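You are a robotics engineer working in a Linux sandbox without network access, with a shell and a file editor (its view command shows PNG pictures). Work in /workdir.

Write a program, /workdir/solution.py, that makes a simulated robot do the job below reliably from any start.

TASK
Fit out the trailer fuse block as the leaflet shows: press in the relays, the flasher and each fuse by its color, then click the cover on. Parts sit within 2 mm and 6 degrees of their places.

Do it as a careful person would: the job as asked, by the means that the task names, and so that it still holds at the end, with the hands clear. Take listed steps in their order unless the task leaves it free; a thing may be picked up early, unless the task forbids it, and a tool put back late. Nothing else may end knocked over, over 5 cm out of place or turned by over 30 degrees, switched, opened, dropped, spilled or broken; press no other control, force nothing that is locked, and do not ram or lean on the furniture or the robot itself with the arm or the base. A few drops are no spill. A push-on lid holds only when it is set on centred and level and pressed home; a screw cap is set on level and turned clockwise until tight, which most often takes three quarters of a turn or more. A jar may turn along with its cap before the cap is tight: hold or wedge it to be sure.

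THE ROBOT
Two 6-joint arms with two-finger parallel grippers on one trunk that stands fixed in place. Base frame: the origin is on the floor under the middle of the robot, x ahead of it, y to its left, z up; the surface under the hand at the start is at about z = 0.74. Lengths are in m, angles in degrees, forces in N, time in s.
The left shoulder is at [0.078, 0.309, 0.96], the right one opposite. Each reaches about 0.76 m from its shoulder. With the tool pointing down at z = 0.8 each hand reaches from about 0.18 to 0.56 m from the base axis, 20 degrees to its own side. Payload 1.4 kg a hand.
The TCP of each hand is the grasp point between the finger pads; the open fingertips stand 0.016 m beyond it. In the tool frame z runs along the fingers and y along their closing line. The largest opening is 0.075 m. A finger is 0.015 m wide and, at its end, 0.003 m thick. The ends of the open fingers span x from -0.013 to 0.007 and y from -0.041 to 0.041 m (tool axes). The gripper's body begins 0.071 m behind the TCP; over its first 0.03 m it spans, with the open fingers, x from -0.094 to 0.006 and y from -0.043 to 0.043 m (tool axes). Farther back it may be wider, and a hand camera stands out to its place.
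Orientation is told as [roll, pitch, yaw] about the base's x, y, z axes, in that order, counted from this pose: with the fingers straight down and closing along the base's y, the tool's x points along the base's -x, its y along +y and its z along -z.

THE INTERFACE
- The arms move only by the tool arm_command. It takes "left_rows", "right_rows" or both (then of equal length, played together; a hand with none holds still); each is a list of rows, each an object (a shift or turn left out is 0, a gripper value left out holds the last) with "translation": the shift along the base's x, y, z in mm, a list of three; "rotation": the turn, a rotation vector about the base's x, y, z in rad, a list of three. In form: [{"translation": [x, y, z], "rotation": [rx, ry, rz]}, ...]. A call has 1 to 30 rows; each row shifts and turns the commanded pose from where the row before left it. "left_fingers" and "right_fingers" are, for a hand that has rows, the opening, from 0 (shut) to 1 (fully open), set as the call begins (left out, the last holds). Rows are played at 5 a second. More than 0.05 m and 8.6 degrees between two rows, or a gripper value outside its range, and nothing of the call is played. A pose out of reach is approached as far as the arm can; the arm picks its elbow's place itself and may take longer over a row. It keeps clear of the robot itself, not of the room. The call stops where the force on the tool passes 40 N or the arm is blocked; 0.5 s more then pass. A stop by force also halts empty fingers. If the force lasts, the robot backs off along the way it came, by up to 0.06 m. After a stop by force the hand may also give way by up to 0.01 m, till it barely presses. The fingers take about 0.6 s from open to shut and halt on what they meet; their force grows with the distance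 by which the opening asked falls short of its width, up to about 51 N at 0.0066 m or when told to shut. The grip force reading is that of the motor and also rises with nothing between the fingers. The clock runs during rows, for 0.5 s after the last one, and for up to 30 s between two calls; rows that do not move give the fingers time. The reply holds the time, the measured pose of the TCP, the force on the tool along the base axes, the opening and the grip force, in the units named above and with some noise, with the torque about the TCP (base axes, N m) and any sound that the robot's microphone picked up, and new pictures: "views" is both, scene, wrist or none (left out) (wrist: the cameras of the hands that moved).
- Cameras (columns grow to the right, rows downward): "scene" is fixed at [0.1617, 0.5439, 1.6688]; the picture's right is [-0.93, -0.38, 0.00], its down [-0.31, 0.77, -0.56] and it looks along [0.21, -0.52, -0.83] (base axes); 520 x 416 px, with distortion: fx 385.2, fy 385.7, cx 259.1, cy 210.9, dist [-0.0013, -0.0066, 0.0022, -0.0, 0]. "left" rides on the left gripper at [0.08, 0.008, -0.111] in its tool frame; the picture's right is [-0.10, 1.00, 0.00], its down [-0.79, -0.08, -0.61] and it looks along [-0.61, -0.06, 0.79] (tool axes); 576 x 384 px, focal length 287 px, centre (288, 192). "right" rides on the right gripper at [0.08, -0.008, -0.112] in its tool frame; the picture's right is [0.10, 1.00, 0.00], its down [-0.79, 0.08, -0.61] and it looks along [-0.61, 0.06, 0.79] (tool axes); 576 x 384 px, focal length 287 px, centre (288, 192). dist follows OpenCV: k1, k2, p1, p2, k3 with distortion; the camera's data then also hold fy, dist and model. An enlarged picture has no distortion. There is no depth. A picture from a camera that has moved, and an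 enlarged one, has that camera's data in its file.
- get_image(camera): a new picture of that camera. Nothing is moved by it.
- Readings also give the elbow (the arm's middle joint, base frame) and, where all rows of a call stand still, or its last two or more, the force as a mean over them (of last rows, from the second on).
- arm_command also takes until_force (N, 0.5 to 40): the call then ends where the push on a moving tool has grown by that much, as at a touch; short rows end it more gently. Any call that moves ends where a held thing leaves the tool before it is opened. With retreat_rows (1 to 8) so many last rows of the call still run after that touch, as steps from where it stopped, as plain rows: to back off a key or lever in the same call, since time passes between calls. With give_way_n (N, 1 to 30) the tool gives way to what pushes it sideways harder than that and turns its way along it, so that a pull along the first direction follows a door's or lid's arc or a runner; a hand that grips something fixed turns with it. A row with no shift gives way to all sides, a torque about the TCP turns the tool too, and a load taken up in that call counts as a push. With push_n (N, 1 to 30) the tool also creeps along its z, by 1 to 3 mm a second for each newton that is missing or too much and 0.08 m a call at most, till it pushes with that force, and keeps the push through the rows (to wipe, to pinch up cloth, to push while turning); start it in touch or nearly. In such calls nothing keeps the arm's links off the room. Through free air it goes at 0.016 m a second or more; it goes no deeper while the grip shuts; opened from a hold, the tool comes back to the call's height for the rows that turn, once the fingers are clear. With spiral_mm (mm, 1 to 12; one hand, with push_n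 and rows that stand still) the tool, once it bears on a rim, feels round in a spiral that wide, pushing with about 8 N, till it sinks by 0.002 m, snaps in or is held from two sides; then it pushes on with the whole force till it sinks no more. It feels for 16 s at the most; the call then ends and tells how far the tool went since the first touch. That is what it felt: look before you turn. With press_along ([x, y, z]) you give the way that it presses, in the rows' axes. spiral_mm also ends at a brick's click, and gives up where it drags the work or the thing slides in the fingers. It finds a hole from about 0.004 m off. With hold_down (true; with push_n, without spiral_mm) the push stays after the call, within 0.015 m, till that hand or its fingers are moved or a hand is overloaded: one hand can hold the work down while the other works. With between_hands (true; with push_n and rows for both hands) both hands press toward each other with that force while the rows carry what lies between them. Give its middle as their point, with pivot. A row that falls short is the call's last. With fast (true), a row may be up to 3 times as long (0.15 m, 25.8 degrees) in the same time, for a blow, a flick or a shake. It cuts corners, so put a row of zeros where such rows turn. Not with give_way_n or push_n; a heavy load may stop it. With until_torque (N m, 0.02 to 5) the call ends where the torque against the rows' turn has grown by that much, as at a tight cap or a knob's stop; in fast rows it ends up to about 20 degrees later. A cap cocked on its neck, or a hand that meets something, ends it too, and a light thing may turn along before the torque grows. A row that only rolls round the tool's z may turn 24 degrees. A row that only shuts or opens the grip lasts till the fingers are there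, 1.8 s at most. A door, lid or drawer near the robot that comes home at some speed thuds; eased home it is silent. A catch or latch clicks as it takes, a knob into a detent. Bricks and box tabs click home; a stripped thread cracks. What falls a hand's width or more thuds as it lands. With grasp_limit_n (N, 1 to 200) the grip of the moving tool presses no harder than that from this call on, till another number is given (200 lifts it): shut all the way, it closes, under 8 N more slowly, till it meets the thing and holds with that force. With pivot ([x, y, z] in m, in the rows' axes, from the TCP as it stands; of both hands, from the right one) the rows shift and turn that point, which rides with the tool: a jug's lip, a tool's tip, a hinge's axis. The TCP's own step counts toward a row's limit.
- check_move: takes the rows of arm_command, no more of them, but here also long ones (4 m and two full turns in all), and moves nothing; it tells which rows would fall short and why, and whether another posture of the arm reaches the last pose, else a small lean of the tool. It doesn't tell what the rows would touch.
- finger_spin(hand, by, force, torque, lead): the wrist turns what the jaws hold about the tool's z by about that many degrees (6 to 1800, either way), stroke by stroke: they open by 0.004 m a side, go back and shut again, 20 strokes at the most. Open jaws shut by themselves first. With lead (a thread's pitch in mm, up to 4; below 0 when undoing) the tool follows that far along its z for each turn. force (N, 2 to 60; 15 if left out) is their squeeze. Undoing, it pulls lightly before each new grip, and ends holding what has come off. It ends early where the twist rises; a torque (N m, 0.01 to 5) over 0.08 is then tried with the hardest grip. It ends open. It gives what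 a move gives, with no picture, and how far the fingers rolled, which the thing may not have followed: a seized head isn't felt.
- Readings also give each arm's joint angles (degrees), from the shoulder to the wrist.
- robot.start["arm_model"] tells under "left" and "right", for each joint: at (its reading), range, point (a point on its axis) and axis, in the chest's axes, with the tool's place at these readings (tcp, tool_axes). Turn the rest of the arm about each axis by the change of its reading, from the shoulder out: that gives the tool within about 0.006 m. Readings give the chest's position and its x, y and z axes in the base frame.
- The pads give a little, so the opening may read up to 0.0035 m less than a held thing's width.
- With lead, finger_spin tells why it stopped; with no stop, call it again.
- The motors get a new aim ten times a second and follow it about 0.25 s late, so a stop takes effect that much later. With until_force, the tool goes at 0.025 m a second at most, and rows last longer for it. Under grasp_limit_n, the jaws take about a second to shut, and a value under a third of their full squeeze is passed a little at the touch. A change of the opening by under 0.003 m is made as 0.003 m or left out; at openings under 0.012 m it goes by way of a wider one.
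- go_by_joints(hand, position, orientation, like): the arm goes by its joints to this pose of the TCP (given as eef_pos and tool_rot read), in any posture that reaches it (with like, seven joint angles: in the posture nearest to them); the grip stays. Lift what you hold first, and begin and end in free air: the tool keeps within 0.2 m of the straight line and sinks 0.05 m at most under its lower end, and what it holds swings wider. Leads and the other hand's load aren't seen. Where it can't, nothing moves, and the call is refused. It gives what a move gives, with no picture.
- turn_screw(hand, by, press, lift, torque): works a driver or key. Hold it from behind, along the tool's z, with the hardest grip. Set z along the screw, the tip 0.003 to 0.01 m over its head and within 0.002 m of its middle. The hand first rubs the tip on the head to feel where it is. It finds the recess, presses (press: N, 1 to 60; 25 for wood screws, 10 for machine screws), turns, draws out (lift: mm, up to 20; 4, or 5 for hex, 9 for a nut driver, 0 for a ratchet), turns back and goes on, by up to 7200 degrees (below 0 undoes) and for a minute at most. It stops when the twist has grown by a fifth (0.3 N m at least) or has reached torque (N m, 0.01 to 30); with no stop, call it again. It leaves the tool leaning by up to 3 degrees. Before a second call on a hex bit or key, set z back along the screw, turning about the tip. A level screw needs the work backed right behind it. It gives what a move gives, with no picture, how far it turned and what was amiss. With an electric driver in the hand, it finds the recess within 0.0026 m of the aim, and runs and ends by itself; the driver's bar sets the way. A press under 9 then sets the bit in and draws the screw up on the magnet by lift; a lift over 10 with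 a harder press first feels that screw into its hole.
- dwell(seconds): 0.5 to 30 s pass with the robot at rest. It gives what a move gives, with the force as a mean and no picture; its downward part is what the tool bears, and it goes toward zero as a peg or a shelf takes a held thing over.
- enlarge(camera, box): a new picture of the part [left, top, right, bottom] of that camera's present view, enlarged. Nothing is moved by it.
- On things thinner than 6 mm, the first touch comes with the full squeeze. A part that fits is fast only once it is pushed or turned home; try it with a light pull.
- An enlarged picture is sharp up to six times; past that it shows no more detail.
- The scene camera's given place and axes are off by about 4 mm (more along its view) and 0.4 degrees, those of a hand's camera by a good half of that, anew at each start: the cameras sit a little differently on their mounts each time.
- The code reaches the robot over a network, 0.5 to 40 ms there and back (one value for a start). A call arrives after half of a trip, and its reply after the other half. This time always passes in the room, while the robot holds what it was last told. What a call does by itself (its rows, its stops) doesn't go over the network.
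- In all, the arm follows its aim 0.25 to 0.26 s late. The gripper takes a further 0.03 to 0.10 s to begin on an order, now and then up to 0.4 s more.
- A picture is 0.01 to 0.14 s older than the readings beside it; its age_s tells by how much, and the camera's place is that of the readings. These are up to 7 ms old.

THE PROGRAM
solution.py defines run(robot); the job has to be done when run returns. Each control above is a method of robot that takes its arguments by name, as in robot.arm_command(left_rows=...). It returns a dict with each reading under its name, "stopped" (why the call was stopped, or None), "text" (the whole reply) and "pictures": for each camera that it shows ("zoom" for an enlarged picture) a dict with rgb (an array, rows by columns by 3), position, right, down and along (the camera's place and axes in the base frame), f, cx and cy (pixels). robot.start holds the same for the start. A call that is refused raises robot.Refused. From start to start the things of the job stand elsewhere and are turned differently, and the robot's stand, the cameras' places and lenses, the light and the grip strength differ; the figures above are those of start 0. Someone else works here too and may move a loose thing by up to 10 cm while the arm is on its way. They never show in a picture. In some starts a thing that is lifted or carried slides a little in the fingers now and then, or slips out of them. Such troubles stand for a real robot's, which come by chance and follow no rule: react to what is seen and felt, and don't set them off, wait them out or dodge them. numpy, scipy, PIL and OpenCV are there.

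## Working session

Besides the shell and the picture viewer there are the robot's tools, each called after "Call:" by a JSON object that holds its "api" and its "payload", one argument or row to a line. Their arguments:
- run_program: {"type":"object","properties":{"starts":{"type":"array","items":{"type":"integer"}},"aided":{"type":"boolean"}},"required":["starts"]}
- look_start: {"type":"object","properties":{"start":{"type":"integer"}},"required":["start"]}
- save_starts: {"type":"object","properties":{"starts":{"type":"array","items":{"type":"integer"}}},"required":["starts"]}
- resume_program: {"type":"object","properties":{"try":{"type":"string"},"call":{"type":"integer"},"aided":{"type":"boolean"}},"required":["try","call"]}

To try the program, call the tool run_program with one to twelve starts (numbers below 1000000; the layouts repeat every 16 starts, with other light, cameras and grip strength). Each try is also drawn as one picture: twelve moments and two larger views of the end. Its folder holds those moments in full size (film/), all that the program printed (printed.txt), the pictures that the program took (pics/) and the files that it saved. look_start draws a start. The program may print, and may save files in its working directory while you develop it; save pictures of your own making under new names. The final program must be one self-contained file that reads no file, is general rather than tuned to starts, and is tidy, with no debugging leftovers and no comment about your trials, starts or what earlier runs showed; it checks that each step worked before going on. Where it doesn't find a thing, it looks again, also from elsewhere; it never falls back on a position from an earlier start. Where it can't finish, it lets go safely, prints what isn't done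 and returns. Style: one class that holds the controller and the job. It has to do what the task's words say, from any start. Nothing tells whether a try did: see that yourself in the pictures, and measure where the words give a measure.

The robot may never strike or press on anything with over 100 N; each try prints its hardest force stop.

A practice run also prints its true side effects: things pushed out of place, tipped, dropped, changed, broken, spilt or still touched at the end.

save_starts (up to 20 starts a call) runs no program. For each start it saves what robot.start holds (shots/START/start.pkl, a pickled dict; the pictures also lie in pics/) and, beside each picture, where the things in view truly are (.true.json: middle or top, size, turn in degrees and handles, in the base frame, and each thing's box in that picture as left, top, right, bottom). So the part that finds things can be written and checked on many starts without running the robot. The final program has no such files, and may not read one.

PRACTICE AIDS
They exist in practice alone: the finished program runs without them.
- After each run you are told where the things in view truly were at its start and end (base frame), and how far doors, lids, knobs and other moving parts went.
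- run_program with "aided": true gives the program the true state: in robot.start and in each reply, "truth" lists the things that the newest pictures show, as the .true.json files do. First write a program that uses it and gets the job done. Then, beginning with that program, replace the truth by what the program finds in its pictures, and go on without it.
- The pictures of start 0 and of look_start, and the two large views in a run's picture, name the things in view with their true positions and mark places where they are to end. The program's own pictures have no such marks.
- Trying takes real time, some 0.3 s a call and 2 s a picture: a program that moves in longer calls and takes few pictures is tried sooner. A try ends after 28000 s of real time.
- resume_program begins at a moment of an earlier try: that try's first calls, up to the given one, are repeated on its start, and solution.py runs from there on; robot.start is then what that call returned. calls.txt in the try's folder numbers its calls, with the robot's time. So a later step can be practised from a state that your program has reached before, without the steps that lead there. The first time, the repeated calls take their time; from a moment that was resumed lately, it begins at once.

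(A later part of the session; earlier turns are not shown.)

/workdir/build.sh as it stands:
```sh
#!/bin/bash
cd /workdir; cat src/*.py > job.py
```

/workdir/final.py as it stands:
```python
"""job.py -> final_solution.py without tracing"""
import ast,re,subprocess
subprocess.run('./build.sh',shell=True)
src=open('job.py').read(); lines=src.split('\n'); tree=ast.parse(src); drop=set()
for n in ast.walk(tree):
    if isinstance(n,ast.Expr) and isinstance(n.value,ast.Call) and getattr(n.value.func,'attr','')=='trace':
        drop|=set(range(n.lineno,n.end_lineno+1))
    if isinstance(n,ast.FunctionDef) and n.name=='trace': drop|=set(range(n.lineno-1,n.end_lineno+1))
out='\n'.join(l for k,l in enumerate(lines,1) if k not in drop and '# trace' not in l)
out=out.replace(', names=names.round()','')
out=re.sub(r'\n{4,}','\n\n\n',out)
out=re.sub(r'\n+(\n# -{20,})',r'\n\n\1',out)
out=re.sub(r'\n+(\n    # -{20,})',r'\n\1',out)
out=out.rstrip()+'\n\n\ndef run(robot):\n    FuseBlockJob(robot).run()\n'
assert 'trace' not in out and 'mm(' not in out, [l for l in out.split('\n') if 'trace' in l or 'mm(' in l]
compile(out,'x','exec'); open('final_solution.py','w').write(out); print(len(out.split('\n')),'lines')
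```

```bash
cd /workdir && python3 final.py && sed -n 1,560p final_solution.py
```

```text
2136 lines
"""Fits out the trailer fuse block: relays, flasher, six fuses and the cover."""
import contextlib
import itertools
from types import SimpleNamespace

import cv2
import numpy as np
from scipy.ndimage import gaussian_filter1d
from scipy.optimize import least_squares
from scipy.spatial import ConvexHull
from scipy.spatial.distance import cdist
from scipy.spatial.transform import Rotation

MM = 0.001
HANDS = ("left", "right")
SIDE = {"left": -1, "right": 1}
TABLE_Z = 0.74


# ---------------------------------------------------------------- poses

def rot(vector):
    return cv2.Rodrigues(np.asarray(vector, float))[0]


def rotvec(matrix):
    return Rotation.from_matrix(matrix).as_rotvec()


def pose(rotation=None, position=(0, 0, 0)):
    out = np.eye(4)
    out[:3, 3] = position
    if rotation is not None:
        out[:3, :3] = rotation
    return out


def shift(x=0.0, y=0.0, z=0.0):
    return pose(None, (x, y, z))


def turn(axis, degrees):
    return pose(rot(np.eye(3)["xyz".index(axis)] * np.radians(degrees)))


def twist(x):
    return pose(rot(x[3:6]), x[:3])


def untwist(T):
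    return np.r_[T[:3, 3], rotvec(T[:3, :3])]


def inv(T):
    return pose(T[:3, :3].T, -T[:3, :3].T @ T[:3, 3])


def at(T, points):
    return np.asarray(points) @ T[:3, :3].T + T[:3, 3]


def unit(v):
    return v / np.maximum(np.linalg.norm(v, axis=-1, keepdims=True), 1e-12)


def angle_between(A, B):
    return np.degrees(np.linalg.norm(rotvec(A[:3, :3].T @ B[:3, :3])))


def between(A, B, t):
    """The pose at the fraction t of the straight way from A to B."""
    return pose(rot(t * rotvec(B[:3, :3] @ A[:3, :3].T)) @ A[:3, :3], A[:3, 3] + t * (B[:3, 3] - A[:3, 3]))


def yaw_of(T):
    return np.degrees(np.arctan2(T[1, 0], T[0, 0]))


DOWN = pose(np.diag([-1.0, 1.0, -1.0]))


def tool_pose(position, yaw=0.0, lean=0.0):
    """Fingers down, turned by yaw; with a lean they point away from the camera's side."""
    return shift(*position) @ turn("z", yaw) @ turn("y", -lean) @ DOWN


# ---------------------------------------------------------------- the arms

SHOULDER = np.array([0.06, 0.3, 0.96])
LINKS = np.array([[0.02, 0, 0], [0, 0, 0.264], [0.245, 0, 0.06], [0.074, 0, 0], [0, 0, 0], [0.1663, 0, -0.044]])
FLANGE = np.array([[0, 0, 1.0], [0, 1, 0], [-1, 0, 0]])
LOWEST = np.array([-148, -88, 20, -88, 2, -118.0])
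HIGHEST = np.array([173, 118, 175, 88, 178, 118.0])
FRICTION = np.array([0.5, 0.3, 0.55, 0.9, 0.8, 0.7])       # degrees by which a joint trails its aim
DRAG = np.array([0, 0.1, 0.12, 0.45, 0.45, 0.45])          # and more degrees per N m of weight
STIFFNESS = np.array([80, 80, 80, 10, 10, 10.0])           # N m / rad
PLAY = np.array([0.12, 0, 0, 0.2, 0.2, 0.2])               # usual degrees of backlash, to each side
SAG = np.array([0, 0.05, 0.07, 0.35, 0.35, 0])             # degrees per N m of weight
MASSES = np.array([1.4, 1.0, 0.45, 0.4, 0.6])
WIDEST = 0.075


def chain(hand, q):
    """The tool's pose, and a point and the direction of each joint's axis."""
    s = SIDE[hand]
    axes = np.array([[0, 0, s], [0, 1, 0], [0, 1, 0], [0, 1, 0], [0, 0, -s], [s, 0, 0]], float)
    R, p = np.eye(3), SHOULDER * [1, -s, 1]
    points, directions = [], []
    for axis, angle, link in zip(axes, np.radians(q - np.array([0, 0, 90, 0, 90, 0])), LINKS):
        points.append(p)
        directions.append(R @ axis)
        R = R @ rot(axis * angle)
        p = p + R @ link
    return pose(R @ FLANGE, p), np.array(points), np.array(directions)


def forward(hand, q):
    return chain(hand, q)[0]


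def jacobian(hand, q, point=None):
    T, points, axes = chain(hand, q)
    return np.vstack([np.cross(axes, (T[:3, 3] if point is None else point) - points).T, axes.T])


def inverse(hand, T):
    """Joint angles for one pose or for a stack of poses; NaN where the arm is too short."""
    s = SIDE[hand]
    R = T[..., :3, :3]
    wrist = T[..., :3, 3] - LINKS[5, 0] * R[..., 2] + LINKS[5, 2] * R[..., 0] - SHOULDER * [1, -s, 1]
    swing = np.arctan2(wrist[..., 1], wrist[..., 0])
    M = R @ FLANGE.T
    ahead = np.cos(swing)[..., None] * M[..., 0, :] + np.sin(swing)[..., None] * M[..., 1, :]
    aside = np.cos(swing)[..., None] * M[..., 1, :] - np.sin(swing)[..., None] * M[..., 0, :]
    pitch = np.arctan2(-M[..., 2, 0], ahead[..., 0])
    x = np.hypot(wrist[..., 0], wrist[..., 1]) - LINKS[0, 0] - LINKS[3, 0] * np.cos(pitch)
    z = wrist[..., 2] + LINKS[3, 0] * np.sin(pitch)
    upper, fore = LINKS[1, 2], np.linalg.norm(LINKS[2])
    with np.errstate(invalid="ignore"):
        bend = np.arccos((x * x + z * z - upper ** 2 - fore ** 2) / (2 * upper * fore))
    lift = np.arctan2(x, z) - np.arctan2(fore * np.sin(bend), upper + fore * np.cos(bend))
    elbow = bend + np.arctan2(LINKS[2, 2], LINKS[2, 0])
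    return np.degrees(np.stack([s * swing, lift, elbow, pitch - lift - elbow + np.pi / 2,
                                np.pi / 2 - s * np.arcsin(np.clip(aside[..., 0], -1, 1)),
                                s * np.arctan2(-aside[..., 2], aside[..., 1])], -1))


def joint_room(q):
    """Degrees that are left to the nearest joint limit."""
    return np.nan_to_num(np.minimum(q - LOWEST, HIGHEST - q).min(-1), nan=-99.0)


def weight_on(hand, q):
    """The torque of the arm's weight on each joint."""
    T, points, axes = chain(hand, q)
    centres = np.vstack([(points[1:4] + points[2:5]) / 2, points[4] + np.outer([0.03, 0.08], T[:3, 2])])
    weights = np.outer(MASSES, [0, 0, -9.81])
    return np.array([axes[j] @ np.cross(centres - points[j], weights)[max(j - 1, 0):].sum(0) for j in range(6)])


def give(hand, q, trend):
    """The degrees by which the links sag, and where in its backlash (-1 to 1) each of them rests."""
    load = weight_on(hand, q)
    return SAG * load, np.clip(load / 0.1 - trend, -1, 1)


def nominal_mount(hand):
    s = SIDE[hand]
    u, _, v = np.linalg.svd(np.array([[0.0976 * s, 0.9952, 0], [-0.787, 0.077 * s, -0.6122],
                                      [-0.6092, 0.06 * s, 0.7907]]).T)
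    return pose(u @ v, [0.0794, -0.00775 * s, -0.112])


# ---------------------------------------------------------------- pictures

PICTURE, FOCAL = np.array([576, 384]), 287.0


def pixels(view, points):
    """Where points, given in the camera's frame, lie in its picture."""
    return points[..., :2] / np.maximum(points[..., 2:], 1e-4) * view.f + view.centre


def project(view, points):
    return pixels(view, at(inv(view.camera), points))


def rays(view, uv):
    flat = (np.asarray(uv, float) - view.centre) / view.f
    return np.concatenate([flat, np.ones(flat.shape[:-1] + (1,))], -1) @ view.camera[:3, :3].T


def on_plane(view, uv, z):
    ray, eye = rays(view, uv), view.camera[:3, 3]
    return eye + ray * ((z - eye[2]) / np.minimum(ray[..., 2], -1e-3))[..., None]


def sample(image, uv):
    flat = np.asarray(uv, np.float32).reshape(-1, 2)
    count = len(flat)
    flat = np.vstack([flat, np.zeros((-count % 256 or 256, 2), np.float32)]).reshape(-1, 256, 2)
    out = cv2.remap(image, flat, None, cv2.INTER_LINEAR, borderMode=cv2.BORDER_REPLICATE)
    return out.reshape((-1,) + image.shape[2:])[:count].reshape(np.shape(uv)[:-1] + image.shape[2:])


def in_picture(view, uv, margin=0):
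    return ((uv >= margin) & (uv <= np.array(view.rgb.shape[1::-1]) - 1 - margin)).all(-1)


def peak_place(values, index):
    """The position of each row's peak at index, to a fraction of a step."""
    rows = np.arange(len(values))
    before, top, after = (values[rows, index + k] for k in (-1, 0, 1))
    return index + np.clip(0.5 * (before - after) / np.minimum(before - 2 * top + after, -1e-6), -1, 1)


# ---------------------------------------------------------------- the block
# Its frame lies in the middle of its top: x from the labels to the relays, y to the left.

BLOCK_HEIGHT = 0.037
FUSE_ROW, RELAY_ROW = -22.0, 26.2
FUSE_PITCH, RELAY_SPACING = 34.0, 64.9
LABELS = np.array([[-44.55, (2.5 - i) * FUSE_PITCH, 0] for i in range(6)]) * MM


def block_marks():
    """Points on the rims of the labels (bright) and the slots (dark), with their outward normals."""
    marks = [(x / MM, y / MM, 4.14, 15.13, 1) for x, y, _ in LABELS]
    marks += [(FUSE_ROW + dx, y / MM, 5.15, 1.7, -1) for _, y, _ in LABELS for dx in (-8.15, 8.15)]
    for side in (-1, 1):
        y = side * RELAY_SPACING
        marks += [(RELAY_ROW + dx, y + dy, 4.25, 1.65, -1) for dx, dy in ((-1, -8.4), (-1, 8.4), (-7, 0))]
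        marks += [(RELAY_ROW + 8, y, 1.65, 4.25, -1), (RELAY_ROW, side * 6.0, 4.25, 1.65, -1)]
    rows = []
    for x, y, a, b, shade in marks:
        along_x, along_y = (3, 8) if shade > 0 else (3, 1) if a > b else (1, 3)
        for s in (-1, 1):
            rows += [(x + s * a, y + 0.9 * b * ((2 * k + 1) / along_y - 1), 0, s, 0, 0, shade) for k in range(along_y)]
            rows += [(x + 0.9 * a * ((2 * k + 1) / along_x - 1), y + s * b, 0, 0, s, 0, shade) for k in range(along_x)]
    rows = np.array(rows)
    return SimpleNamespace(points=rows[:, :3] * MM, normals=rows[:, 3:6], bright=rows[:, 6] > 0)


MARKS = block_marks()


def fit_block(view, T, visible=slice(None), tilt=0.1):
    """Refines the block's pose T in the camera's frame; also gives its information matrix and support."""
    image = cv2.GaussianBlur(view.rgb.astype(np.float32), (0, 0), 0.6)
    light, blue = image.mean(2), 2 * image[..., 2] - 1.1 * image[..., 0]
    points, normals, bright = MARKS.points[visible], MARKS.normals[visible], MARKS.bright[visible]
    tangents = np.cross(normals, [0, 0, 1.0])
    start = T
    for reach in np.array([4, 3, 2, 1, 1]) * MM:
        steps = np.linspace(-1, 1, 41) * (reach + 0.8 * MM)
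        probes = (points[:, None, None] + normals[:, None, None] * steps[:, None, None]
                  + tangents[:, None, None] * np.array([[-0.7], [0], [0.7]]) * MM)
        uv = pixels(view, at(T, probes))
        profile = np.where(bright[:, None], -sample(light, uv).mean(2), sample(blue, uv).mean(2))
        width = max(0.3 * MM, reach / 6) / (steps[1] - steps[0])
        slope = gaussian_filter1d(profile, width, axis=1, order=1, mode="nearest") * width * 2.5
        best = np.clip((slope * np.exp(-0.35 * (steps / reach) ** 2)).argmax(1), 1, 39)
        ok = (in_picture(view, uv, 1).all((1, 2)) & (best > 1) & (best < 39)
              & (slope[np.arange(len(best)), best] > np.where(bright, 20, 10)))
        if ok.sum() < 30:
            return None
        found = points + normals * (steps[0] + peak_place(slope, best) * (steps[1] - steps[0]))[:, None]
        planes = unit(np.cross(at(T, found[ok]), tangents[ok] @ T[:3, :3].T))
        swell = np.zeros(2)
        for k in range(6):
            local = planes @ T[:3, :3]
            grow = (local * normals[ok]).sum(1)[:, None] * np.c_[bright[ok], ~bright[ok]]
            miss = (at(T, points[ok]) * planes).sum(1) + grow @ swell
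            J = np.c_[local, np.cross(points[ok], local), grow]
            weight = 1 / (1 + (miss / (reach * (0.5 if k < 2 else 0.25))) ** 2) ** 2 / (0.3 * MM) ** 2
            prior = 1 / np.array([0.02] * 3 + [tilt] * 3 + [0.1 * MM] * 2) ** 2
            information = J.T @ (J * weight[:, None]) + np.diag(prior)
            x = -np.linalg.solve(information, J.T @ (weight * miss) + prior * np.r_[untwist(inv(start) @ T), swell])
            T, swell = T @ twist(x), swell + x[6:]
    good = abs(miss) < 0.4 * MM
    return SimpleNamespace(pose=T, spread=np.linalg.inv(information)[:6, :6], support=int(good.sum()),
                           slots=int((good & ~bright[ok]).sum()))


def find_block(view, guess, span=0.04):
    """Looks for the row of white labels around a guess of the block's pose in the camera's frame."""
    x, y = np.meshgrid(np.arange(-0.06 - span, 0.06 + span, MM), np.arange(-0.11 - span, 0.11 + span, MM),
                       indexing="ij")
    uv = pixels(view, at(guess, np.dstack([x, y, 0 * x])))
    white = cv2.morphologyEx(np.log(sample(view.rgb.min(2).astype(np.float32), uv) + 10),
                             cv2.MORPH_CLOSE, np.ones((7, 1)))
    white = cv2.morphologyEx(white, cv2.MORPH_TOPHAT, np.ones((15, 15)))
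    _, _, stats, centres = cv2.connectedComponentsWithStats(((white > 0.45) & in_picture(view, uv)).astype(np.uint8),
                                                            connectivity=4)
    labels = np.array([[x[0, 0] + v * MM, y[0, 0] + u * MM, 0] for (u, v), (_, _, w, h, area) in zip(centres, stats)
                       if 120 < area < 420 and 22 < w < 40 and h < 19])
    row = []
    for first, second in itertools.permutations(labels, 2):
        pitch = second - first
        if 0.029 < np.linalg.norm(pitch) < 0.039 and pitch[1] < -0.026:
            k = np.round((labels - first) @ pitch / (pitch @ pitch))
            member = ((np.linalg.norm(labels - first - k[:, None] * pitch, axis=1) < 0.003 + 0.002 * abs(k))
                      & (k >= 0) & (k < 6))
            if member.sum() > len(row):
                row = np.c_[labels[member], k[member]]
    if len(row) < 2:
        return None
    seen, index = pixels(view, at(guess, row[:, :3])), row[:, 3].astype(int)
    fits = []
    for first in range(6 - index.max()):
        def miss(x):
            error = pixels(view, at(guess @ twist(x), LABELS[index + first])) - seen
            return np.r_[error.ravel() * 570 / view.f, x / [span, span, 0.008, 0.04, 0.04, 0.1]]
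        fits.append(fit_block(view, guess @ twist(least_squares(miss, np.zeros(6), x_scale=0.01).x)))
    return max((fit for fit in fits if fit and fit.support > 120 and fit.slots > 40),
               key=lambda fit: fit.support, default=None)


# ---------------------------------------------------------------- the fingers

FINGERTIPS = np.array([[5.1, -39.25, 16.0], [5.1, 39.25, 16.0]]) * MM


def find_fingertips(views, mount):
    """The pixels of the open fingers' ends: they stay dark while the room behind them changes."""
    image = np.sort([view.rgb.mean(2) for view in views], axis=0)[-2].astype(np.float32)
    dz, dy = np.meshgrid(np.arange(14, -22, -0.1), np.arange(-14, 14, 0.1), indexing="ij")
    found = []
    for tip in FINGERTIPS:
        uv = pixels(views[0], at(inv(mount), tip + np.dstack([0 * dy, dy, dz]) * MM))
        patch = sample(image, uv)
        dark = np.percentile(patch, 3)
        _, blobs = cv2.connectedComponents((patch < dark + 0.25 * (np.percentile(patch, 75) - dark)).astype(np.uint8))
        if not blobs[-1].any():
            return None
        finger = blobs == np.bincount(blobs[-1][blobs[-1] > 0]).argmax()
        row = int(finger.any(1).argmax())
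        if not 20 < row < len(patch) - 40:
            return None
        away = cv2.distanceTransform((~finger).astype(np.uint8), cv2.DIST_L2, 3)
        around, inside = patch[:row + 20][abs(away[:row + 20] - 15) < 5], patch[:row + 35][finger[:row + 35]]
        end = (patch < (np.percentile(around, 20) + np.percentile(inside, 20)) / 2) & (away < 8)
        row = int(end.any(1).argmax())
        found.append(uv[row + 1, int(round(np.nonzero(end[row + 5:row + 12])[1].mean()))])
    off = found - pixels(views[0], at(inv(mount), FINGERTIPS))
    return np.array(found) if np.linalg.norm(off[0] - off[1]) < 10 else None


# ---------------------------------------------------------------- room for the hands

def box(T, size):
    return SimpleNamespace(pose=T, inverse=inv(T), half=np.asarray(size, float) / 2, top=T[2, 3] + size[2] / 2)


def shape_box(shape, T):
    low, high = shape.corners.min(0), shape.corners.max(0)
    return box(T @ shift(*(low + high) / 2), high - low)


def block_box(block):
    return box(block @ shift(z=-BLOCK_HEIGHT), (0.113, 0.219, 2 * BLOCK_HEIGHT))


def box_distance(one, points):
    out = abs(at(one.inverse, points)) - one.half
    return np.linalg.norm(np.maximum(out, 0), axis=-1) + np.minimum(out.max(-1), 0)


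def beside_box(one, point):
    """How far a point is outside a box's footprint; below zero inside."""
    return (abs(at(one.inverse, point)) - one.half)[:2].max()


def finger_balls():
    balls = []
    for z, back in ((14.5, -6), (8, -12), (0, -19), (-10, -29), (-20, -40), (-30, -54), (-40, -71), (-50, -88),
                    (-66, -88)):
        radius = 1.5 + 0.105 * (14.5 - z)
        front = 5 + 0.06 * (16 - z) - radius
        for x in np.linspace(front, back, int((front - back) / (6 + radius)) + 2):
            balls += [(x, s * radius, z, radius) for s in (-1, 1)]
    return np.array(balls) * MM


FINGER_BALLS = finger_balls()
BODY_BALLS = np.array([(x, y, -86, 16) for x in (-80, -44, -8) for y in (-30, 0, 30)]
                      + [(-44, 0, -120, 34), (-44, 0, -166, 48), (88, 0, -120, 24), (50, 0, -128, 12),
                         (15, 0, -130, 12)]) * MM
LINK_BALLS = 12
TABLE = box(shift(0.5, 0, TABLE_Z - 0.1), (3, 3, 0.2))
CLUTTER = box(shift(z=0.04) @ TABLE.pose, 2 * TABLE.half)       # as high as the parts that haven't been noticed
STAND = [box(shift(0.04, 0, 0.83), (0.26, 0.89, 0.085))] + [box(shift(0.06, y, 0.95), (0.13, 0.12, 0.3))
                                                            for y in (-0.3, 0.3)]
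LEAFLET_LEAN = 25


def hand_balls(gap):
    """Balls (x, y, z, radius) in the tool's frame that fill the fingers, the gripper and its camera."""
    return np.vstack([FINGER_BALLS + np.sign(FINGER_BALLS) * [0, gap / 2, 0, 0], BODY_BALLS])


def part_balls(shape):
    points = np.vstack([shape.hull, shape.points[shape.piece == 0][::6]]) if shape is COVER else shape.hull
    return np.c_[points, np.full(len(points), MM)]


def link_balls(hand, q):
    joints = chain(hand, q)[1]
    return np.array([(*(a + (b - a) * t), 0.05) for a, b in zip(joints[1:4], joints[2:5]) for t in (0.25, 0.5, 0.75, 1)])


def moved(T, balls):
    return np.c_[at(T, balls[:, :3]), balls[:, 3]]


def placed(poses, balls):
    """The centres of the balls for each of a stack of poses."""
    return balls[:, :3] @ poses[:, :3, :3].transpose(0, 2, 1) + poses[:, None, :3, 3]


def ball_distance(first, second):
    return (cdist(first[:, :3], second[:, :3]) - first[:, 3:] - second[:, 3]).min()


def clearances(hand, poses, balls, boxes):
    """For a stack of tool poses, the distance of the hand and the wrist from each box, up to 5 cm."""
    along = poses[:, :3, 2]
    wrist = poses[:, :3, 3] - LINKS[5, 0] * along + LINKS[5, 2] * poses[:, :3, 0]
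    across = unit(np.cross([0, 0, 1.0], wrist - SHOULDER * [1, -SIDE[hand], 1]))
    normal = unit(np.cross(along, across))
    motors = np.stack([wrist + 0.06 * normal, wrist - LINKS[3, 0] * np.cross(across, normal)], 1)
    centres, radii = np.concatenate([placed(poses, balls), motors], 1), np.r_[balls[:, 3], 0.04, 0.05]
    out = np.full((len(poses), len(boxes)), 0.05)
    for k, one in enumerate(boxes):
        near = box_distance(one, poses[:, :3, 3] - 0.11 * along) < 0.25
        out[near, k] = (box_distance(one, centres[near]) - radii).min(1, initial=0.05)
    return out


def clearance(hand, poses, balls, boxes):
    return clearances(hand, poses, balls, boxes).min(1)


def clearance_of(shape, T, boxes):
    """The least distance of a part from the boxes."""
    own = shape_box(shape, T)
    points = at(own.pose, np.mgrid[-1:1:5j, -1:1:9j, -1:1:3j].reshape(3, -1).T * own.half)
    return min(box_distance(one, points).min() for one in boxes)


# ---------------------------------------------------------------- the parts
# A part's frame is the block's when it is seated, with its origin in the middle of the body's underside.

def slab(half_x, half_y, low, high, bevel=0.0, x=0.0):
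    """The corners, in mm, of a box with bevelled edges."""
    half = np.array([half_x, half_y, (high - low) / 2])
    return [(x, 0, (high + low) / 2) + signs * (half - bevel * cut)
            for signs in itertools.product((-1, 1), repeat=3) for cut in 1 - np.eye(3)]


def drum(*levels):
    return [(r * np.cos(a), r * np.sin(a), z) for r, z in levels for a in np.arange(32) * np.pi / 16]


def blade(x, y, width, length, crosswise=False):
    corners = [(s * (width / 2 - cut), t * 0.5, z) for cut, z in ((0, 0), (0, 1.8 - length), (1.45, -length))
               for s in (-1, 1) for t in (-1, 1)]
    return [(x + (b if crosswise else a), y + (a if crosswise else b), z) for a, b, z in corners]


def planes_of(corners):
    return np.unique(ConvexHull(np.array(corners) * MM).equations.round(6), axis=0)


def solids(pieces, spacing=1.5):
    """A shape of convex pieces (material, corners in mm): their planes, and points along their edges."""
    rows, planes = [], []
    for index, (_, corners) in enumerate(pieces):
        hull = ConvexHull(np.unique(np.round(corners, 4), axis=0) * MM)
        planes.append(planes_of(corners))
        for face, corner in itertools.product(range(len(hull.simplices)), range(3)):
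            other = hull.neighbors[face, corner]
            first, second = hull.equations[[face, other], :3]
            if other > face and first @ second < 0.9995:
                a, b = hull.points[np.delete(hull.simplices[face], corner)]
                count = int(np.linalg.norm(b - a) / (spacing * MM) + 0.3)
                rows += [np.r_[a + (b - a) * (k + 0.5) / count, unit(b - a), first, second, index] for k in range(count)]
    rows, corners = np.array(rows), np.vstack([corners for _, corners in pieces]) * MM
    extreme = (corners @ np.array(list(itertools.product((-1, 0.01, 1), repeat=3))).T).argmax(0)
    return SimpleNamespace(points=rows[:, :3], tangents=rows[:, 3:6], faces=rows[:, 6:12].reshape(-1, 2, 3),
                           piece=rows[:, 12].astype(int), planes=planes, pieces=pieces,
                           material=np.array([material for material, _ in pieces]),
                           corners=corners, hull=corners[np.unique(extreme)], pins=-corners[:, 2].min(),
                           middle=np.array([0, 0, corners[:, 2].max() / 2]))


FUSE = solids([("colour", slab(14.5, 4.05, 0, 19.7, 0.6)), ("colour", slab(14.55, 4.45, 18.5, 21.65, 0.6))]
              + [("blade", blade(x, 0, 8.1, 12.5)) for x in (-8.15, 8.15)])
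RELAY = solids([("black", slab(14, 14, 0, 26.1, 1.35)), ("white", slab(1.9, 11.8, 26.1, 26.6, x=-10.0)),
                ("blade", blade(8, 0, 6.45, 10.9, True))]
               + [("blade", blade(x, y, 6.45, 10.9)) for x, y in ((-1, -8.4), (-1, 8.4), (-7, 0))])
FLASHER = solids([("black", drum((15.2, 0), (15.2, 3.1))), ("can", drum((15, 3.1), (15, 27), (12, 30)))]
                 + [("blade", blade(0, y, 6.45, 10.9)) for y in (-6, 6)])
COVER = solids([("glass", slab(55.5, 108.5, -13, 37)), ("black", slab(6.6, 29.8, 37, 59, 1.4))], spacing=3)


def body_of(shape):
    """The planes of a part's largest piece."""
    return shape.planes[int(shape is FLASHER)]


def pierced(planes, points, towards):
    """Whether the rays from the points in the given directions pass through the convex piece."""
    height, rate = points @ planes[:, :3].T + planes[:, 3], towards @ planes[:, :3].T
    meet = -height / np.where(abs(rate) < 1e-9, 1e-9, rate)
    return np.where(rate < 0, meet, 0).max(1) < np.where(rate >= 0, meet, 9).min(1)


def outline(shape, eye, screens=()):
    """The points of the shape's outline that an eye sees, with the edge's direction and its outward normal.

    All is in the shape's frame; screens are the planes of other convex things that may hide it."""
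    towards = unit(eye - shape.points)
    facing = (shape.faces * towards[:, None]).sum(2) > 0
    index = np.flatnonzero(facing[:, 0] != facing[:, 1])
    points, tangents, towards, piece = shape.points[index], shape.tangents[index], towards[index], shape.piece[index]
    normals = unit(np.cross(tangents, towards))
    normals *= np.sign((normals * shape.faces[index].sum(1)).sum(1))[:, None]
    beside, seen = points + normals * 0.3 * MM, np.linalg.norm(np.cross(tangents, towards), axis=1) > 0.3
    for k, planes in enumerate(shape.planes):
        alike = (shape.material[piece] == shape.material[k]) & (piece != k)
        seen &= ~(pierced(planes, points + towards * MM, towards) & (piece != k))
        seen &= ~(pierced(planes, beside + towards * 0.1, -towards) & alike)
    for planes in screens:
        seen &= ~pierced(planes, points + towards * MM, towards)
    return SimpleNamespace(points=points[seen], tangents=tangents[seen], normals=normals[seen], piece=piece[seen],
                           material=shape.material[piece[seen]])


FINGERS = {side: planes_of([(x, side * y, z) for z, front, back, thick in ((16, 5.1, -6.5, 3), (-55, 10, -85, 18))
                            for x in (front, back) for y in (0, thick)]) for side in (-1, 1)}
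GRIPPER = planes_of(slab(54, 54, -110, -56, x=-42))
SOCKET = planes_of(slab(40, 40, -20, -0.3))


# ---------------------------------------------------------------- fitting shapes to pictures

def tones(view):
    """The picture with its darks spread, its colour differences stressed and its grain smoothed."""
    if not hasattr(view, "tones"):
        root = np.sqrt(cv2.GaussianBlur(view.rgb.astype(np.float32), (0, 0), 0.7) + 8)
        grey = root.mean(2, keepdims=True)
        view.tones = (grey + 1.5 * (root - grey)) / np.float32(np.sqrt(3))
    return view.tones


def edge_maps(view, scale):
    """How clearly an edge runs through each pixel of the shrunk picture, for twelve directions of its normal."""
    kept = vars(view).setdefault("edge_maps", {})
    if scale in kept:
```

```bash
cd /workdir && sed -n 560,1040p final_solution.py
```

```text
    if scale in kept:
        return kept[scale]
    small = cv2.resize(tones(view), None, fx=scale, fy=scale, interpolation=cv2.INTER_AREA)
    gx, gy = cv2.Scharr(small, -1, 1, 0) / 16, cv2.Scharr(small, -1, 0, 1) / 16
    xx, xy, yy = (gx * gx).sum(2), (gx * gy).sum(2), (gy * gy).sum(2)
    maps = []
    for angle in np.arange(12) * np.pi / 12:
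        c, s = np.float32(np.cos(angle)), np.float32(np.sin(angle))
        across = np.maximum(c * c * xx + 2 * c * s * xy + s * s * yy, 0)
        clear = np.sqrt(across / (across + 0.5)) * (across / (xx + yy + 1e-6)) ** 4
        maps.append(cv2.GaussianBlur(clear, (0, 0), 0.8))
    return kept.setdefault(scale, np.array(maps))


def screens_in(view, T):
    """The planes of what may hide things in this view, in the frame of the pose T."""
    screens = [planes @ inv(place) @ T for place, planes in view.screens]
    for top in view.tops:
        plugged = T[2, 2] > 0.9 and box_distance(top, T[:3, 3]) < 0.008
        sides = np.c_[np.vstack([np.eye(3), -np.eye(3)]), 3 * MM - np.tile(top.half, 2)]
        screens.append(SOCKET if plugged else sides @ top.inverse @ T)
    return screens


def match_outline(view, shape, guesses, reach):
    """Slides each guessed pose's outline over the picture, by up to reach. Gives (score, pose) for each."""
    step = max(0.8 * MM, shape.corners.max() / 45)
    depth = np.linalg.norm(guesses[0][:3, 3] - view.camera[:3, 3])
    scale = min(1.0, 2 ** (round(3 * np.log2(depth / (view.f * step))) / 3))
    span = int(reach * view.f / depth * scale) + 1
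    maps = np.pad(edge_maps(view, scale), ((0, 0), (span, span), (span, span)), constant_values=0.15)
    windows = np.lib.stride_tricks.sliding_window_view(maps, (2 * span + 1, 2 * span + 1), axis=(1, 2))
    found = []
    for T in guesses:
        seen = outline(shape, at(inv(T), view.camera[:3, 3]), screens_in(view, T))
        uv = project(view, at(T, seen.points))
        along = project(view, at(T, seen.points + seen.tangents * MM)) - uv
        way = np.round(np.arctan2(along[:, 0], -along[:, 1]) * 12 / np.pi).astype(int) % 12
        u, v = np.round((uv + 0.5) * scale - 0.5).astype(int).T
        inside = (u >= 0) & (v >= 0) & (u < windows.shape[2]) & (v < windows.shape[1])
        weight = np.linalg.norm(along, axis=1) * depth / view.f / MM
        score = np.tensordot(weight[inside], windows[way[inside], v[inside], u[inside]] - 0.15, 1)
        score /= np.sqrt(weight.sum() + 20)
        row, column = np.unravel_index(score.argmax(), score.shape)
        middle = at(inv(view.camera), T[:3, 3])
        moved = np.r_[np.array([column - span, row - span]) / scale / view.f * middle[2], 0]
        found.append((score.max(), shift(*view.camera[:3, :3] @ moved) @ T))
    return found


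def edge_offsets(view, T, seen, reach):
    """For each outline point, how far out along its normal the picture's edge lies, and how clear it is."""
    steps = np.linspace(-1, 1, 41) * (reach + 0.6 * MM)
    probes = (seen.points[:, None, None] + seen.normals[:, None, None] * steps[:, None, None]
              + seen.tangents[:, None, None] * np.array([[-0.5], [0], [0.5]]) * MM)
    uv = project(view, at(T, probes))
    pixel = np.linalg.norm(T[:3, 3] - view.camera[:3, 3]) / view.f
    width = max(0.8 * pixel, 0.15 * MM, reach / 8) / (steps[1] - steps[0])
    slope = gaussian_filter1d(sample(tones(view), uv).mean(2), width, axis=1, order=1, mode="nearest")
    slope = np.linalg.norm(slope, axis=2) * width * 2.5
    crest = np.zeros_like(slope, bool)
    crest[:, 1:-1] = (slope[:, 1:-1] >= slope[:, :-2]) & (slope[:, 1:-1] > slope[:, 2:])
    clear = crest * slope / (slope + 0.8)
    best = np.clip((clear * np.exp(-0.5 * (steps / reach) ** 2)).argmax(1), 1, 39)
    inside = in_picture(view, uv[:, 20, 1], 3)
    return (steps[0] + peak_place(slope, best) * (steps[1] - steps[0]),
            np.clip(clear[np.arange(len(best)), best] * 2 - 0.25, 0, 1) * inside, inside)


def fit_shape(view, shape, T, doubt, home, reaches):
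    """Refines a shape's pose on a picture's edges.

    doubt is the covariance, in the shape's frame, of its way from the expected pose (home)."""
    prior, eye = np.linalg.inv(doubt), view.camera[:3, 3]
    for reach in np.array(reaches) * MM:
        seen = outline(shape, at(inv(T), eye), screens_in(view, T))
        if len(seen.points) < 15:
            return None
        offset, clear, inside = edge_offsets(view, T, seen, reach)
        found = at(T, seen.points + seen.normals * offset[:, None])
        planes = unit(np.cross(found - eye, seen.tangents @ T[:3, :3].T))
        points, planes, clear = seen.points[inside], planes[inside], clear[inside]
        if len(points) < 15:
            return None
        for k in range(5):
            local = planes @ T[:3, :3]
            miss = ((at(T, points) - eye) * planes).sum(1)
            J = np.c_[local, np.cross(points, local)]
            weight = clear / (1 + (miss / (reach * (0.8 if k < 2 else 0.5))) ** 2) ** 2 / (0.4 * MM) ** 2
            information = J.T @ (J * weight[:, None]) + prior
            T = T @ twist(-np.linalg.solve(information, J.T @ (weight * miss) + prior @ untwist(inv(home) @ T)))
    away = untwist(inv(home) @ T)
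    return SimpleNamespace(pose=T, spread=np.linalg.inv(information), strain=away @ prior @ away,
                           hits=clear * np.exp(-0.5 * (miss / (0.4 * reach)) ** 2))


def doubt_of(millimetres, degrees):
    return np.diag(np.r_[np.broadcast_to(millimetres, 3) * MM, np.radians(np.broadcast_to(degrees, 3))] ** 2)


# ---------------------------------------------------------------- reading the bench

HUES = {"red": 0, "orange": 22, "yellow": 45, "green": 134, "blue": 223, "purple": 276}
STAND_EDGE = np.array([0.167, 0, 0.865])
RACK_HEIGHT, CELL = 0.018, 0.002
RACK_SIZES = ((0.048, 0.25, RACK_HEIGHT), (0.046, 0.19, RACK_HEIGHT))
CHART = np.mgrid[-0.3:0.2:CELL, -0.54:0.54:CELL, 0:1].transpose(1, 2, 3, 0)[:, :, 0] + [0, 0, RACK_HEIGHT - BLOCK_HEIGHT]


def disc(diameter):
    return cv2.getStructuringElement(cv2.MORPH_ELLIPSE, (int(diameter / CELL) | 1,) * 2)


def morph(mask, operation, diameter):
    return cv2.morphologyEx(mask.astype(np.uint8), operation, disc(diameter)) > 0


def past_stand(eyes, points):
    """Whether eyes see points of the bench past the upper front edge of the robot's stand."""
    sight, edge = eyes - points, STAND_EDGE - points
    return (eyes[..., 0] > STAND_EDGE[0]) | (sight[..., 0] * edge[..., 2] > sight[..., 2] * edge[..., 0])


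def unhidden(view, points):
    """Whether points of the base frame are in the picture and not behind the stand or a screen."""
    towards = unit(view.camera[:3, 3] - points)
    seen = in_picture(view, project(view, points), 2) & past_stand(view.camera[:3, 3], points)
    for planes in screens_in(view, np.eye(4)):
        seen[seen] = ~pierced(planes, points[seen], towards[seen])
    return seen


def well_placed(uv):
    """Whether pixels of a wide view lie inside it and beside the open fingers."""
    aside = abs(uv[..., 0] - 288)
    return (aside < 255) & (uv[..., 1] > 25) & (uv[..., 1] < np.where(aside > 190, 250, 150))


def colours(rgb, white):
    """Hue, saturation and value, with the table's top as white."""
    return np.moveaxis(cv2.cvtColor((rgb / white).astype(np.float32), cv2.COLOR_RGB2HSV), -1, 0)


def hue_distance(hue, name):
    return abs((hue - HUES[name] + 180) % 360 - 180)


def has_hue(hue, saturation, name, least, leeway=1.0):
    """Orange has to be more vivid than the racks' wood."""
    return ((hue_distance(hue, name) < leeway * (12 if HUES[name] < 90 else 24))
            & (saturation > (0.59 if name == "orange" else least)))


def chart_view(view, block):
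    """The bench as seen from above, cell by cell, with the steepness of the view on each cell."""
    points = at(block, CHART)
    seen = morph(unhidden(view, points.reshape(-1, 3)).reshape(points.shape[:2]), cv2.MORPH_ERODE, 0.016)
    steep = seen * unit(view.camera[:3, 3] - points)[..., 2]
    rgb = sample(cv2.GaussianBlur(view.rgb.astype(np.float32), (0, 0), 0.8), project(view, points)) + 3
    near = rgb[(steep > 0.5) & (abs(CHART[..., 0] + 0.065) < 0.14) & (abs(CHART[..., 1]) < 0.43) & ~ON_BOARD]
    white = view.white
    if len(near) > 500:
        near = near[near[:, 1] >= np.percentile(near[:, 1], 30)]
        warmth = near[:, 0] / near[:, 1]
        white = np.median(near[warmth <= np.median(warmth)], axis=0)
    hue, saturation, value = colours(rgb, white)
    return SimpleNamespace(steep=steep, white=white, hue=hue, saturation=saturation, value=value,
                           wood=(abs(hue - 25) < 12) & (saturation > 0.27) & (saturation < 0.58) & (value > 0.72),
                           bare=(saturation < 0.09) & (value > 0.55) & (value < 1.25))


ON_BOARD = (abs(CHART[..., 0]) < 0.074) & (abs(CHART[..., 1]) < 0.132)


def blurred(cells, width):
    return cv2.GaussianBlur(cells.astype(np.float32), (0, 0), width / CELL)


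def signs_of(part, seen):
    """How much each cell of a chart looks like the part."""
    if part.shape is FUSE:
        return has_hue(seen.hue, seen.saturation, part.colour, 0.45) & (seen.value > (0.75 if part.colour == "orange" else 0.3))
    if part.shape is FLASHER:
        level = np.log(seen.value + 0.05)
        return 3 * abs(level - blurred(level, 0.006)) * (seen.saturation < 0.45) * ~seen.wood
    if part.shape is COVER:
        return morph((seen.value < 0.8) & (seen.saturation < 0.3), cv2.MORPH_OPEN, 0.03)
    return morph(seen.value < 0.4, cv2.MORPH_OPEN, 0.008)


def merged(charts, layers):
    """The mean of one layer of each chart, in which the steep views count most."""
    weights = [seen.steep ** 6 for seen in charts]
    return sum(w * layer for w, layer in zip(weights, layers)) / np.maximum(sum(weights), 0.1)


def spots(part, charts, taken):
    """The places on the charts that look a little like the part, the likeliest first."""
    bench = blurred(merged(charts, [seen.bare | seen.wood for seen in charts]), 0.025)
    signs = merged(charts, [signs_of(part, seen) for seen in charts]) * np.where(taken, 0.25, 1)
    score = blurred(signs, 0.04 if part.shape is COVER else 0.009) * np.clip(bench / 0.5, 0.2, 1) ** (part.shape is not COVER)
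    top = (score > 0.025) & (score == cv2.dilate(score, disc(0.045))) & (abs(CHART[..., 0] + 0.05) < 0.2)
    return CHART[top][np.argsort(-score[top])]


def find_racks(wood, block):
    """Boxes where the racks' outlines cover the most of the chart's votes for wood."""
    wood, racks = np.where(ON_BOARD, -1, wood).astype(np.float32), []
    for size in RACK_SIZES:
        span = np.mgrid[-70:71, -70:71, 0:1].transpose(1, 2, 3, 0)[:, :, 0] * CELL
        best = (0,)
        for angle in range(-90, 90, 2):
            cover = cv2.filter2D(wood, -1, (box_distance(box(turn("z", angle), size), span) < 0).astype(np.float32))
            best = max(best, (cover.max(), angle, np.unravel_index(cover.argmax(), cover.shape)))
        if best[0] > 0.2 * size[0] * size[1] / CELL ** 2:
            racks.append(box(block @ shift(*CHART[best[2]]) @ shift(z=-RACK_HEIGHT / 2) @ turn("z", best[1]), size))
            wood[box_distance(racks[-1], at(block, CHART)) < 0.005] = -1
    return racks


LEAFLET_FEET = np.array([shift(x, 0.24, -BLOCK_HEIGHT) @ turn("z", angle)
                         for x in np.arange(0.04, 0.2, 0.004) for angle in range(-20, 21, 2)])


def leaflet_votes(view, block):
    """For each pose that the leaflet's foot may have, how much of it has bare table before it and paper behind."""
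    probes = np.mgrid[-0.012:0.0121:0.008, -0.18:0.181:0.01, 0:1].reshape(3, -1).T
    points = placed(block @ LEAFLET_FEET, probes)
    red = np.log(sample(view.rgb[..., 0].astype(np.float32), project(view, points)) + 5).reshape(len(points), 4, -1)
    seen = unhidden(view, points.reshape(-1, 3)).reshape(red.shape).all(1)
    step = red[:, 2] - red[:, :2].max(1) - abs(red[:, 0] - red[:, 1])
    return (np.clip(step / 0.1, 0, 1) * seen).sum(1)


def attitudes(shape, whole=False):
    """The ways in which a part can rest on a flat top; those that look alike only once, unless whole."""
    spins = range(0, 360 if whole or shape is RELAY else 180, 30 if shape is FLASHER else 90)
    lying = [turn("x", 90) @ turn("z", spin) for spin in spins] * (shape is not COVER)
    return lying + [np.eye(4)] * (shape is RELAY or shape is COVER) + [turn("x", 180)] * (shape is RELAY or shape is FLASHER)


def steady(shape, T):
    """Whether a part would be laid down in this attitude: not on its head, nor a fuse on its edge."""
    return abs(T[2, 1]) > 0.5 if shape is FUSE else T[2, 2] > -0.5


def resting(shape, attitude, level):
    """The pose with this attitude whose middle lies over the origin and whose lowest point is at the level."""
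    T = attitude @ shift(*-shape.middle)
    return shift(z=level - at(T, shape.corners)[:, 2].min()) @ T


def may_carry(top, point, tops):
    """Whether a point lies over this top and over none of the others, as far as their places are known."""
    return all(beside_box(one, point) * (1 if one is top else -1) < 0.01 for one in tops)


def settled(shape, T, tops):
    """The pose nearest to T in which the part lies on one of the tops or is plugged into it."""
    up, middle = T[2, :3], at(T, shape.middle)
    flat = unit(up * [1, 1, 0] if shape is FLASHER and abs(up[2]) < 0.7 else np.where(abs(up) == abs(up).max(), up, 0))
    attitude = pose(T[:3, :3] @ rot(np.cross(flat, up)))
    under = [top for top in tops + [TABLE] if may_carry(top, middle, tops)] or [TABLE]
    rests = [resting(shape, attitude, top.top) for top in under]
    rests += [shift(z=top.top) @ attitude for top in under if top is not TABLE and flat[2] > 0.5]
    return shift(*middle[:2]) @ min(rests, key=lambda rest: abs(rest[2, 3] - T[2, 3]))


def along_ray(view, shape, T, height):
    """Moves a pose along the camera's ray through it until the shape's middle is at this height."""
    middle = at(T, shape.middle)
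    return shift(*on_plane(view, project(view, middle), height) - middle) @ T


def in_frame(T, doubt):
    """A covariance along the base's axes, as one along the axes of T."""
    R = np.kron(np.eye(2), T[:3, :3])
    return R.T @ doubt @ R


def looks_like(view, part, T):
    """Whether the picture has the part's colour within its body."""
    shape = part.shape
    grid = np.mgrid[-1:1:5j, -1:1:5j, -1:1:5j].reshape(3, -1).T
    points = at(T, shape.middle + grid * np.r_[0.55 * shape.corners.max(0)[:2], 0.6 * shape.middle[2]])
    points = points[unhidden(view, points)]
    if len(points) < 10:
        return False
    hue, saturation, value = colours(sample(view.rgb, project(view, points))[None] + 3.0, view.white)[:, 0]
    if shape is FUSE:
        lit = np.angle(((saturation * value) ** 3 * np.exp(1j * np.radians(hue))).sum(), deg=True)
        return (part.colour == min(HUES, key=lambda name: hue_distance(lit, name))
                and has_hue(hue, saturation, part.colour, 0.3, 1.35).mean() > 0.5)
    return np.median(saturation) < 0.4 and (shape is not RELAY or np.percentile(value, 35) < 0.6)


def stripe_shown(view, T):
    """How much brighter a relay's head is at its stripe than at its other three sides, if the head is seen."""
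    line = np.linspace([-10, -9, 26.6], [-10, 9, 26.6], 9) * MM
    points = [at(T @ turn("z", spin), line) for spin in (0, 90, 180, 270)]
    if T[:3, 2] @ unit(view.camera[:3, 3] - points[0][4]) < 0.2:
        return 0.0
    light = [np.percentile(sample(view.rgb, project(view, p[shown])).mean(1), 30) if shown.sum() > 3 else np.nan
             for p in points for shown in [unhidden(view, p)]]
    return float(np.clip(np.nan_to_num(np.log((light[0] + 10) / (np.fmax.reduce(light[1:]) + 10))), -1, 1))


def base_shown(view, T):
    """How much darker a flasher is round its base than round its head."""
    angle = np.arctan2(*at(inv(T), view.camera[:3, 3])[1::-1]) + np.linspace(-1, 1, 15)
    rings = [at(T, np.c_[r * np.cos(angle), r * np.sin(angle), 0 * angle + z] * MM) for r, z in ((15.2, 1.3), (14, 28))]
    shown = unhidden(view, rings[0]) & unhidden(view, rings[1])
    base, head = (sample(view.rgb, project(view, ring)).mean(1) + 10 for ring in rings)
    return float(np.clip(np.median(np.log(head / base)[shown]), -1, 1)) if shown.sum() > 3 else 0.0


def best_fit(view, part, tries):
    """Fits the part from each (start, expected pose, doubt) and keeps the fit that explains the picture best."""
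    reaches = (4, 2, 1.5, 1) if part.shape is COVER else (2, 1.5, 1, 0.6)
    fits = [fit_shape(view, part.shape, start, doubt, home, reaches) for start, home, doubt in tries]
    fits = [fit for fit in fits if fit and looks_like(view, part, fit.pose)]
    for fit in fits:
        count = len(fit.hits)
        marks = stripe_shown if part.shape is RELAY else base_shown if part.shape is FLASHER else None
        fit.rating = ((fit.hits - 0.2).sum() / np.sqrt(count * (count + 30)) / 0.8 - 0.004 * fit.strain
                      + (0.1 * marks(view, fit.pose) if marks else 0))
    return max(fits, key=lambda fit: fit.rating, default=None)


def rests_in(view, shape, point, reach):
    """How a part may rest near a point: (its pose over the origin, the top under it, whether that is usual)."""
    rests = []
    for top in [TABLE] + [one for one in view.tops if beside_box(one, point) < reach]:
        rests += [(resting(shape, T, top.top), top, top is TABLE and steady(shape, T)) for T in attitudes(shape)]
        rests += [(shift(z=top.top), top, top is not view.tops[-1])] if top is not TABLE else []
    return rests


def recognise(view, part, point, reach):
    """The best fit of a part that rests, in any attitude, near a point of the picture.

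    An outline changes as it slides far over the picture, so a wide search is repeated from its result."""
    shape, found, fits = part.shape, {True: [], False: []}, []
    yaws = range(0, 180, 3) if shape is COVER else range(0, 360, 12)
    for rest, top, usual in rests_in(view, shape, point, reach):
        height = at(rest, shape.middle)[2]
        place = shift(*on_plane(view, project(view, point), height)[:2])
        matches = match_outline(view, shape, [place @ turn("z", yaw) @ rest for yaw in yaws], reach)
        matches = ((score, along_ray(view, shape, T, height)) for score, T in sorted(matches, key=lambda match: -match[0]))
        found[usual] += itertools.islice(((score, T) for score, T in matches if may_carry(top, at(T, shape.middle), view.tops)
                                          and looks_like(view, part, T)), 3)
    for usual, matches in found.items():
        starts = [T for _, T in sorted(matches, key=lambda match: -match[0])[:8 if usual else 4]]
        fit = best_fit(view, part, [(T, T, in_frame(T, doubt_of((4, 4, 3), (4, 4, 10)))) for T in starts])
        if fit:
            fit.rating -= 0.1 * (not usual)
            fits.append(fit)
    best = max(fits, key=lambda one: one.rating, default=None)
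    again = best and reach > 0.04 and recognise(view, part, at(best.pose, shape.middle), reach / 2)
    return again if again and again.rating > best.rating else best


def track(view, part, T, doubt, reach):
    """The best fit of a part that is expected at the pose T, with a covariance along its own axes.

    With a wide reach, the part may also prove to be spun about its axis."""
    shape = part.shape
    variances, axes = np.linalg.eigh(doubt[3:, 3:] * np.outer(*[[1, 1, shape is not FLASHER]] * 2))
    steps = np.arange(-2, 2.1, 0.5) if variances[2] > np.radians(2.5) ** 2 else [0]
    tilts = [shift(*shape.middle) @ pose(rot(axes[:, 2] * np.sqrt(variances[2]) * k)) @ shift(*-shape.middle) for k in steps]
    matches = sorted(match_outline(view, shape, [T @ tilt for tilt in tilts], reach), key=lambda match: -match[0])
    starts = [start for _, start in matches[:2]]
    fit = best_fit(view, part, [(start, T, doubt) for start in starts + [T]])
    angles = (90, 180, 270) if shape is RELAY else [*range(-75, -10, 15), *range(15, 91, 15)] if shape is FLASHER else ()
    spins = [turn("z", angle) for angle in angles if reach > 0.006]
    spun = best_fit(view, part, [((fit.pose if fit else starts[0]) @ spin, T @ spin, in_frame(spin, doubt)) for spin in spins])
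    return spun if spun and (not fit or spun.rating > fit.rating + 0.04) else fit


# ---------------------------------------------------------------- grasps

TIP = np.array([-0.0007, 0, 0.016])         # the middle between the fingers' ends, in the tool's frame
TIP_ENDS = TIP + np.outer([-5.8, 5.8], [MM, 0, 0])
UP = np.array([0, 0, 1.0])
HOVER = 0.045


def grasp(spin, lean, beyond, height, tilt):
    """The tool's pose in a part's frame. With no lean it comes from the head; at -90 from a side, camera to the head."""
    return (turn("z", spin) @ shift(beyond * MM, 0, height * MM) @ turn("y", -lean) @ turn("x", tilt) @ DOWN
            @ shift(*-TIP))


def endwise(face, flip, lean, blade_x):
    """The tool's pose in a lying fuse's frame for taking it between its head and the end of one blade."""
    T = turn("x", 90) @ turn("z", flip) @ DOWN @ turn("y", -lean)
    middle, *corners = at(T, TIP + np.outer([0.23 * lean - 1.9, -5.8, 5.8], [MM, 0, 0]))
    return turn("z", face) @ shift(blade_x * MM - middle[0], 2.85 * MM - max(y for _, y, _ in corners), 4.6 * MM) @ T


def way_out(poses):
    """The steepest direction in which open fingers slide off a part, for a tool's pose or a stack of them."""
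    closing = poses[..., :3, 1]
    return unit(UP - closing * closing[..., 2:])


def hovering(poses):
    """The tool's poses just off a resting part, from which it comes to these."""
    raised = poses.copy()
    raised[..., :3, 3] += HOVER * way_out(poses)
    return raised


def grasps_of(shape):
    """All grasps of a shape: their poses, widths and costs, and whether they leave the pins free to go in."""
    rows = []
    half = np.ptp(shape.corners, axis=0) / 2 / MM
    for spin in range(0, 360, 15 if shape is FLASHER else 90):
        width, thick = (15, 15) if shape is FLASHER else half[:2] if spin % 180 else half[1::-1]
        if shape is COVER:
            rows += [((spin, lean, 0, 43, 0), 14 if spin % 180 else 60, abs(lean - 5) / 15 + (spin % 180) / 60, True)
                     for lean in (-30, -15, 0, 10, 20, 30, 45)]
            continue
        best, height = (20, 8) if shape is FUSE else (25, 10) if shape is RELAY else (30, 11)
        for lean in (-55, -45, -30, -15, 0, 10, 20, 30, 40, 48, 55):
            rows.append(((spin, lean, 0, height, 0), 2 * width, ((lean - best) / 22) ** 2 + 3 * (thick < 6), True))
        for lean, (tilt, most) in itertools.product(
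                (-135, -125, -110, -100, -90, -80, -70, -62, 62, 75, 90, 105, 115, 125, 135),
                ((0, 6), (0, 2.5)) if shape is FLASHER else ((0, 6), (-8, 6), (8, 6))):
            deep = min(most, thick - 1.6 - 6.3 * abs(np.cos(np.radians(lean))) - (width + 6) * np.radians(abs(tilt)))
            rows.append(((spin, lean, np.sign(lean) * deep, 7, tilt), 2 * width,
                         (abs(abs(lean) - 90) / 25) ** 2 + (lean > 0) + abs(tilt) / 3 + (most < 6), False))
    rows = [(grasp(*way), *rest) for way, *rest in rows]
    for way in itertools.product((0, 180), (0, 180), (-33, -27, -21, -12, 0, 15, 28), (-8.15, 8.15)) if shape is FUSE else ():
        rows.append((endwise(*way), 34.15, 5 + (way[2] / 30) ** 2, False))
    poses, widths, costs, by_head = map(np.array, zip(*rows))
    return SimpleNamespace(poses=poses, widths=widths * MM, costs=costs, by_head=by_head)


for one in (FUSE, RELAY, FLASHER, COVER):
    one.grasps = grasps_of(one)


def shun(part, k, weight=1.0):
    """Makes a failed grasp and those like it dearer, the more so the more often they have failed."""
    poses = part.shape.grasps.poses
    likeness = np.exp(-((poses - poses[k])[:, :3, :3] ** 2).sum((1, 2)) / 0.35)
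    part.misses += weight * likeness * min(1 + part.misses[k], 5)


def posture_costs(q):
    """How near a posture is to the joints' limits and to full stretch; infinite if it leaves no room to adjust."""
    room = joint_room(q)
    return np.where((room > 2) & (q[..., 2] > 36), 6 / np.maximum(room, 1) + np.maximum(56 - q[..., 2], 0) / 6, np.inf)


def squared_up(shape, held):
    """A part's pose in the tool's frame once the shutting fingers have centred and aligned it."""
    closing = held[1, :3]
    across = unit(closing * [1, 1, 0] if shape is FLASHER else np.where(abs(closing) == abs(closing).max(), closing, 0))
    pinch = at(inv(held), TIP - [0, 0, 0.005])
    pinch -= across * (across @ (pinch - (shape.corners.max(0) + shape.corners.min(0)) / 2))
    turned = rot(np.cross(held[:3, :3] @ across, [0, 1, 0])) @ held[:3, :3]
    return pose(turned, at(held, pinch) * [1, 0, 1] - turned @ pinch)


def twins(shape, T):
    """The poses in which a part looks and fits the same as at T."""
    return [T] if shape is RELAY else [T, T @ turn("z", 180)]


def with_roll(shape, doubt):
    """The round flasher may also have rolled."""
    return doubt + doubt_of(0, (0, 0, 6 * (shape is FLASHER)))


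# ---------------------------------------------------------------- the job

OTHER = {"left": "right", "right": "left"}
REST = {hand: tool_pose((0.29, -0.3 * SIDE[hand], 0.95)) for hand in HANDS}
AWAY = {hand: tool_pose((0.24, -0.46 * SIDE[hand], 0.96), -40 * SIDE[hand]) for hand in HANDS}
```

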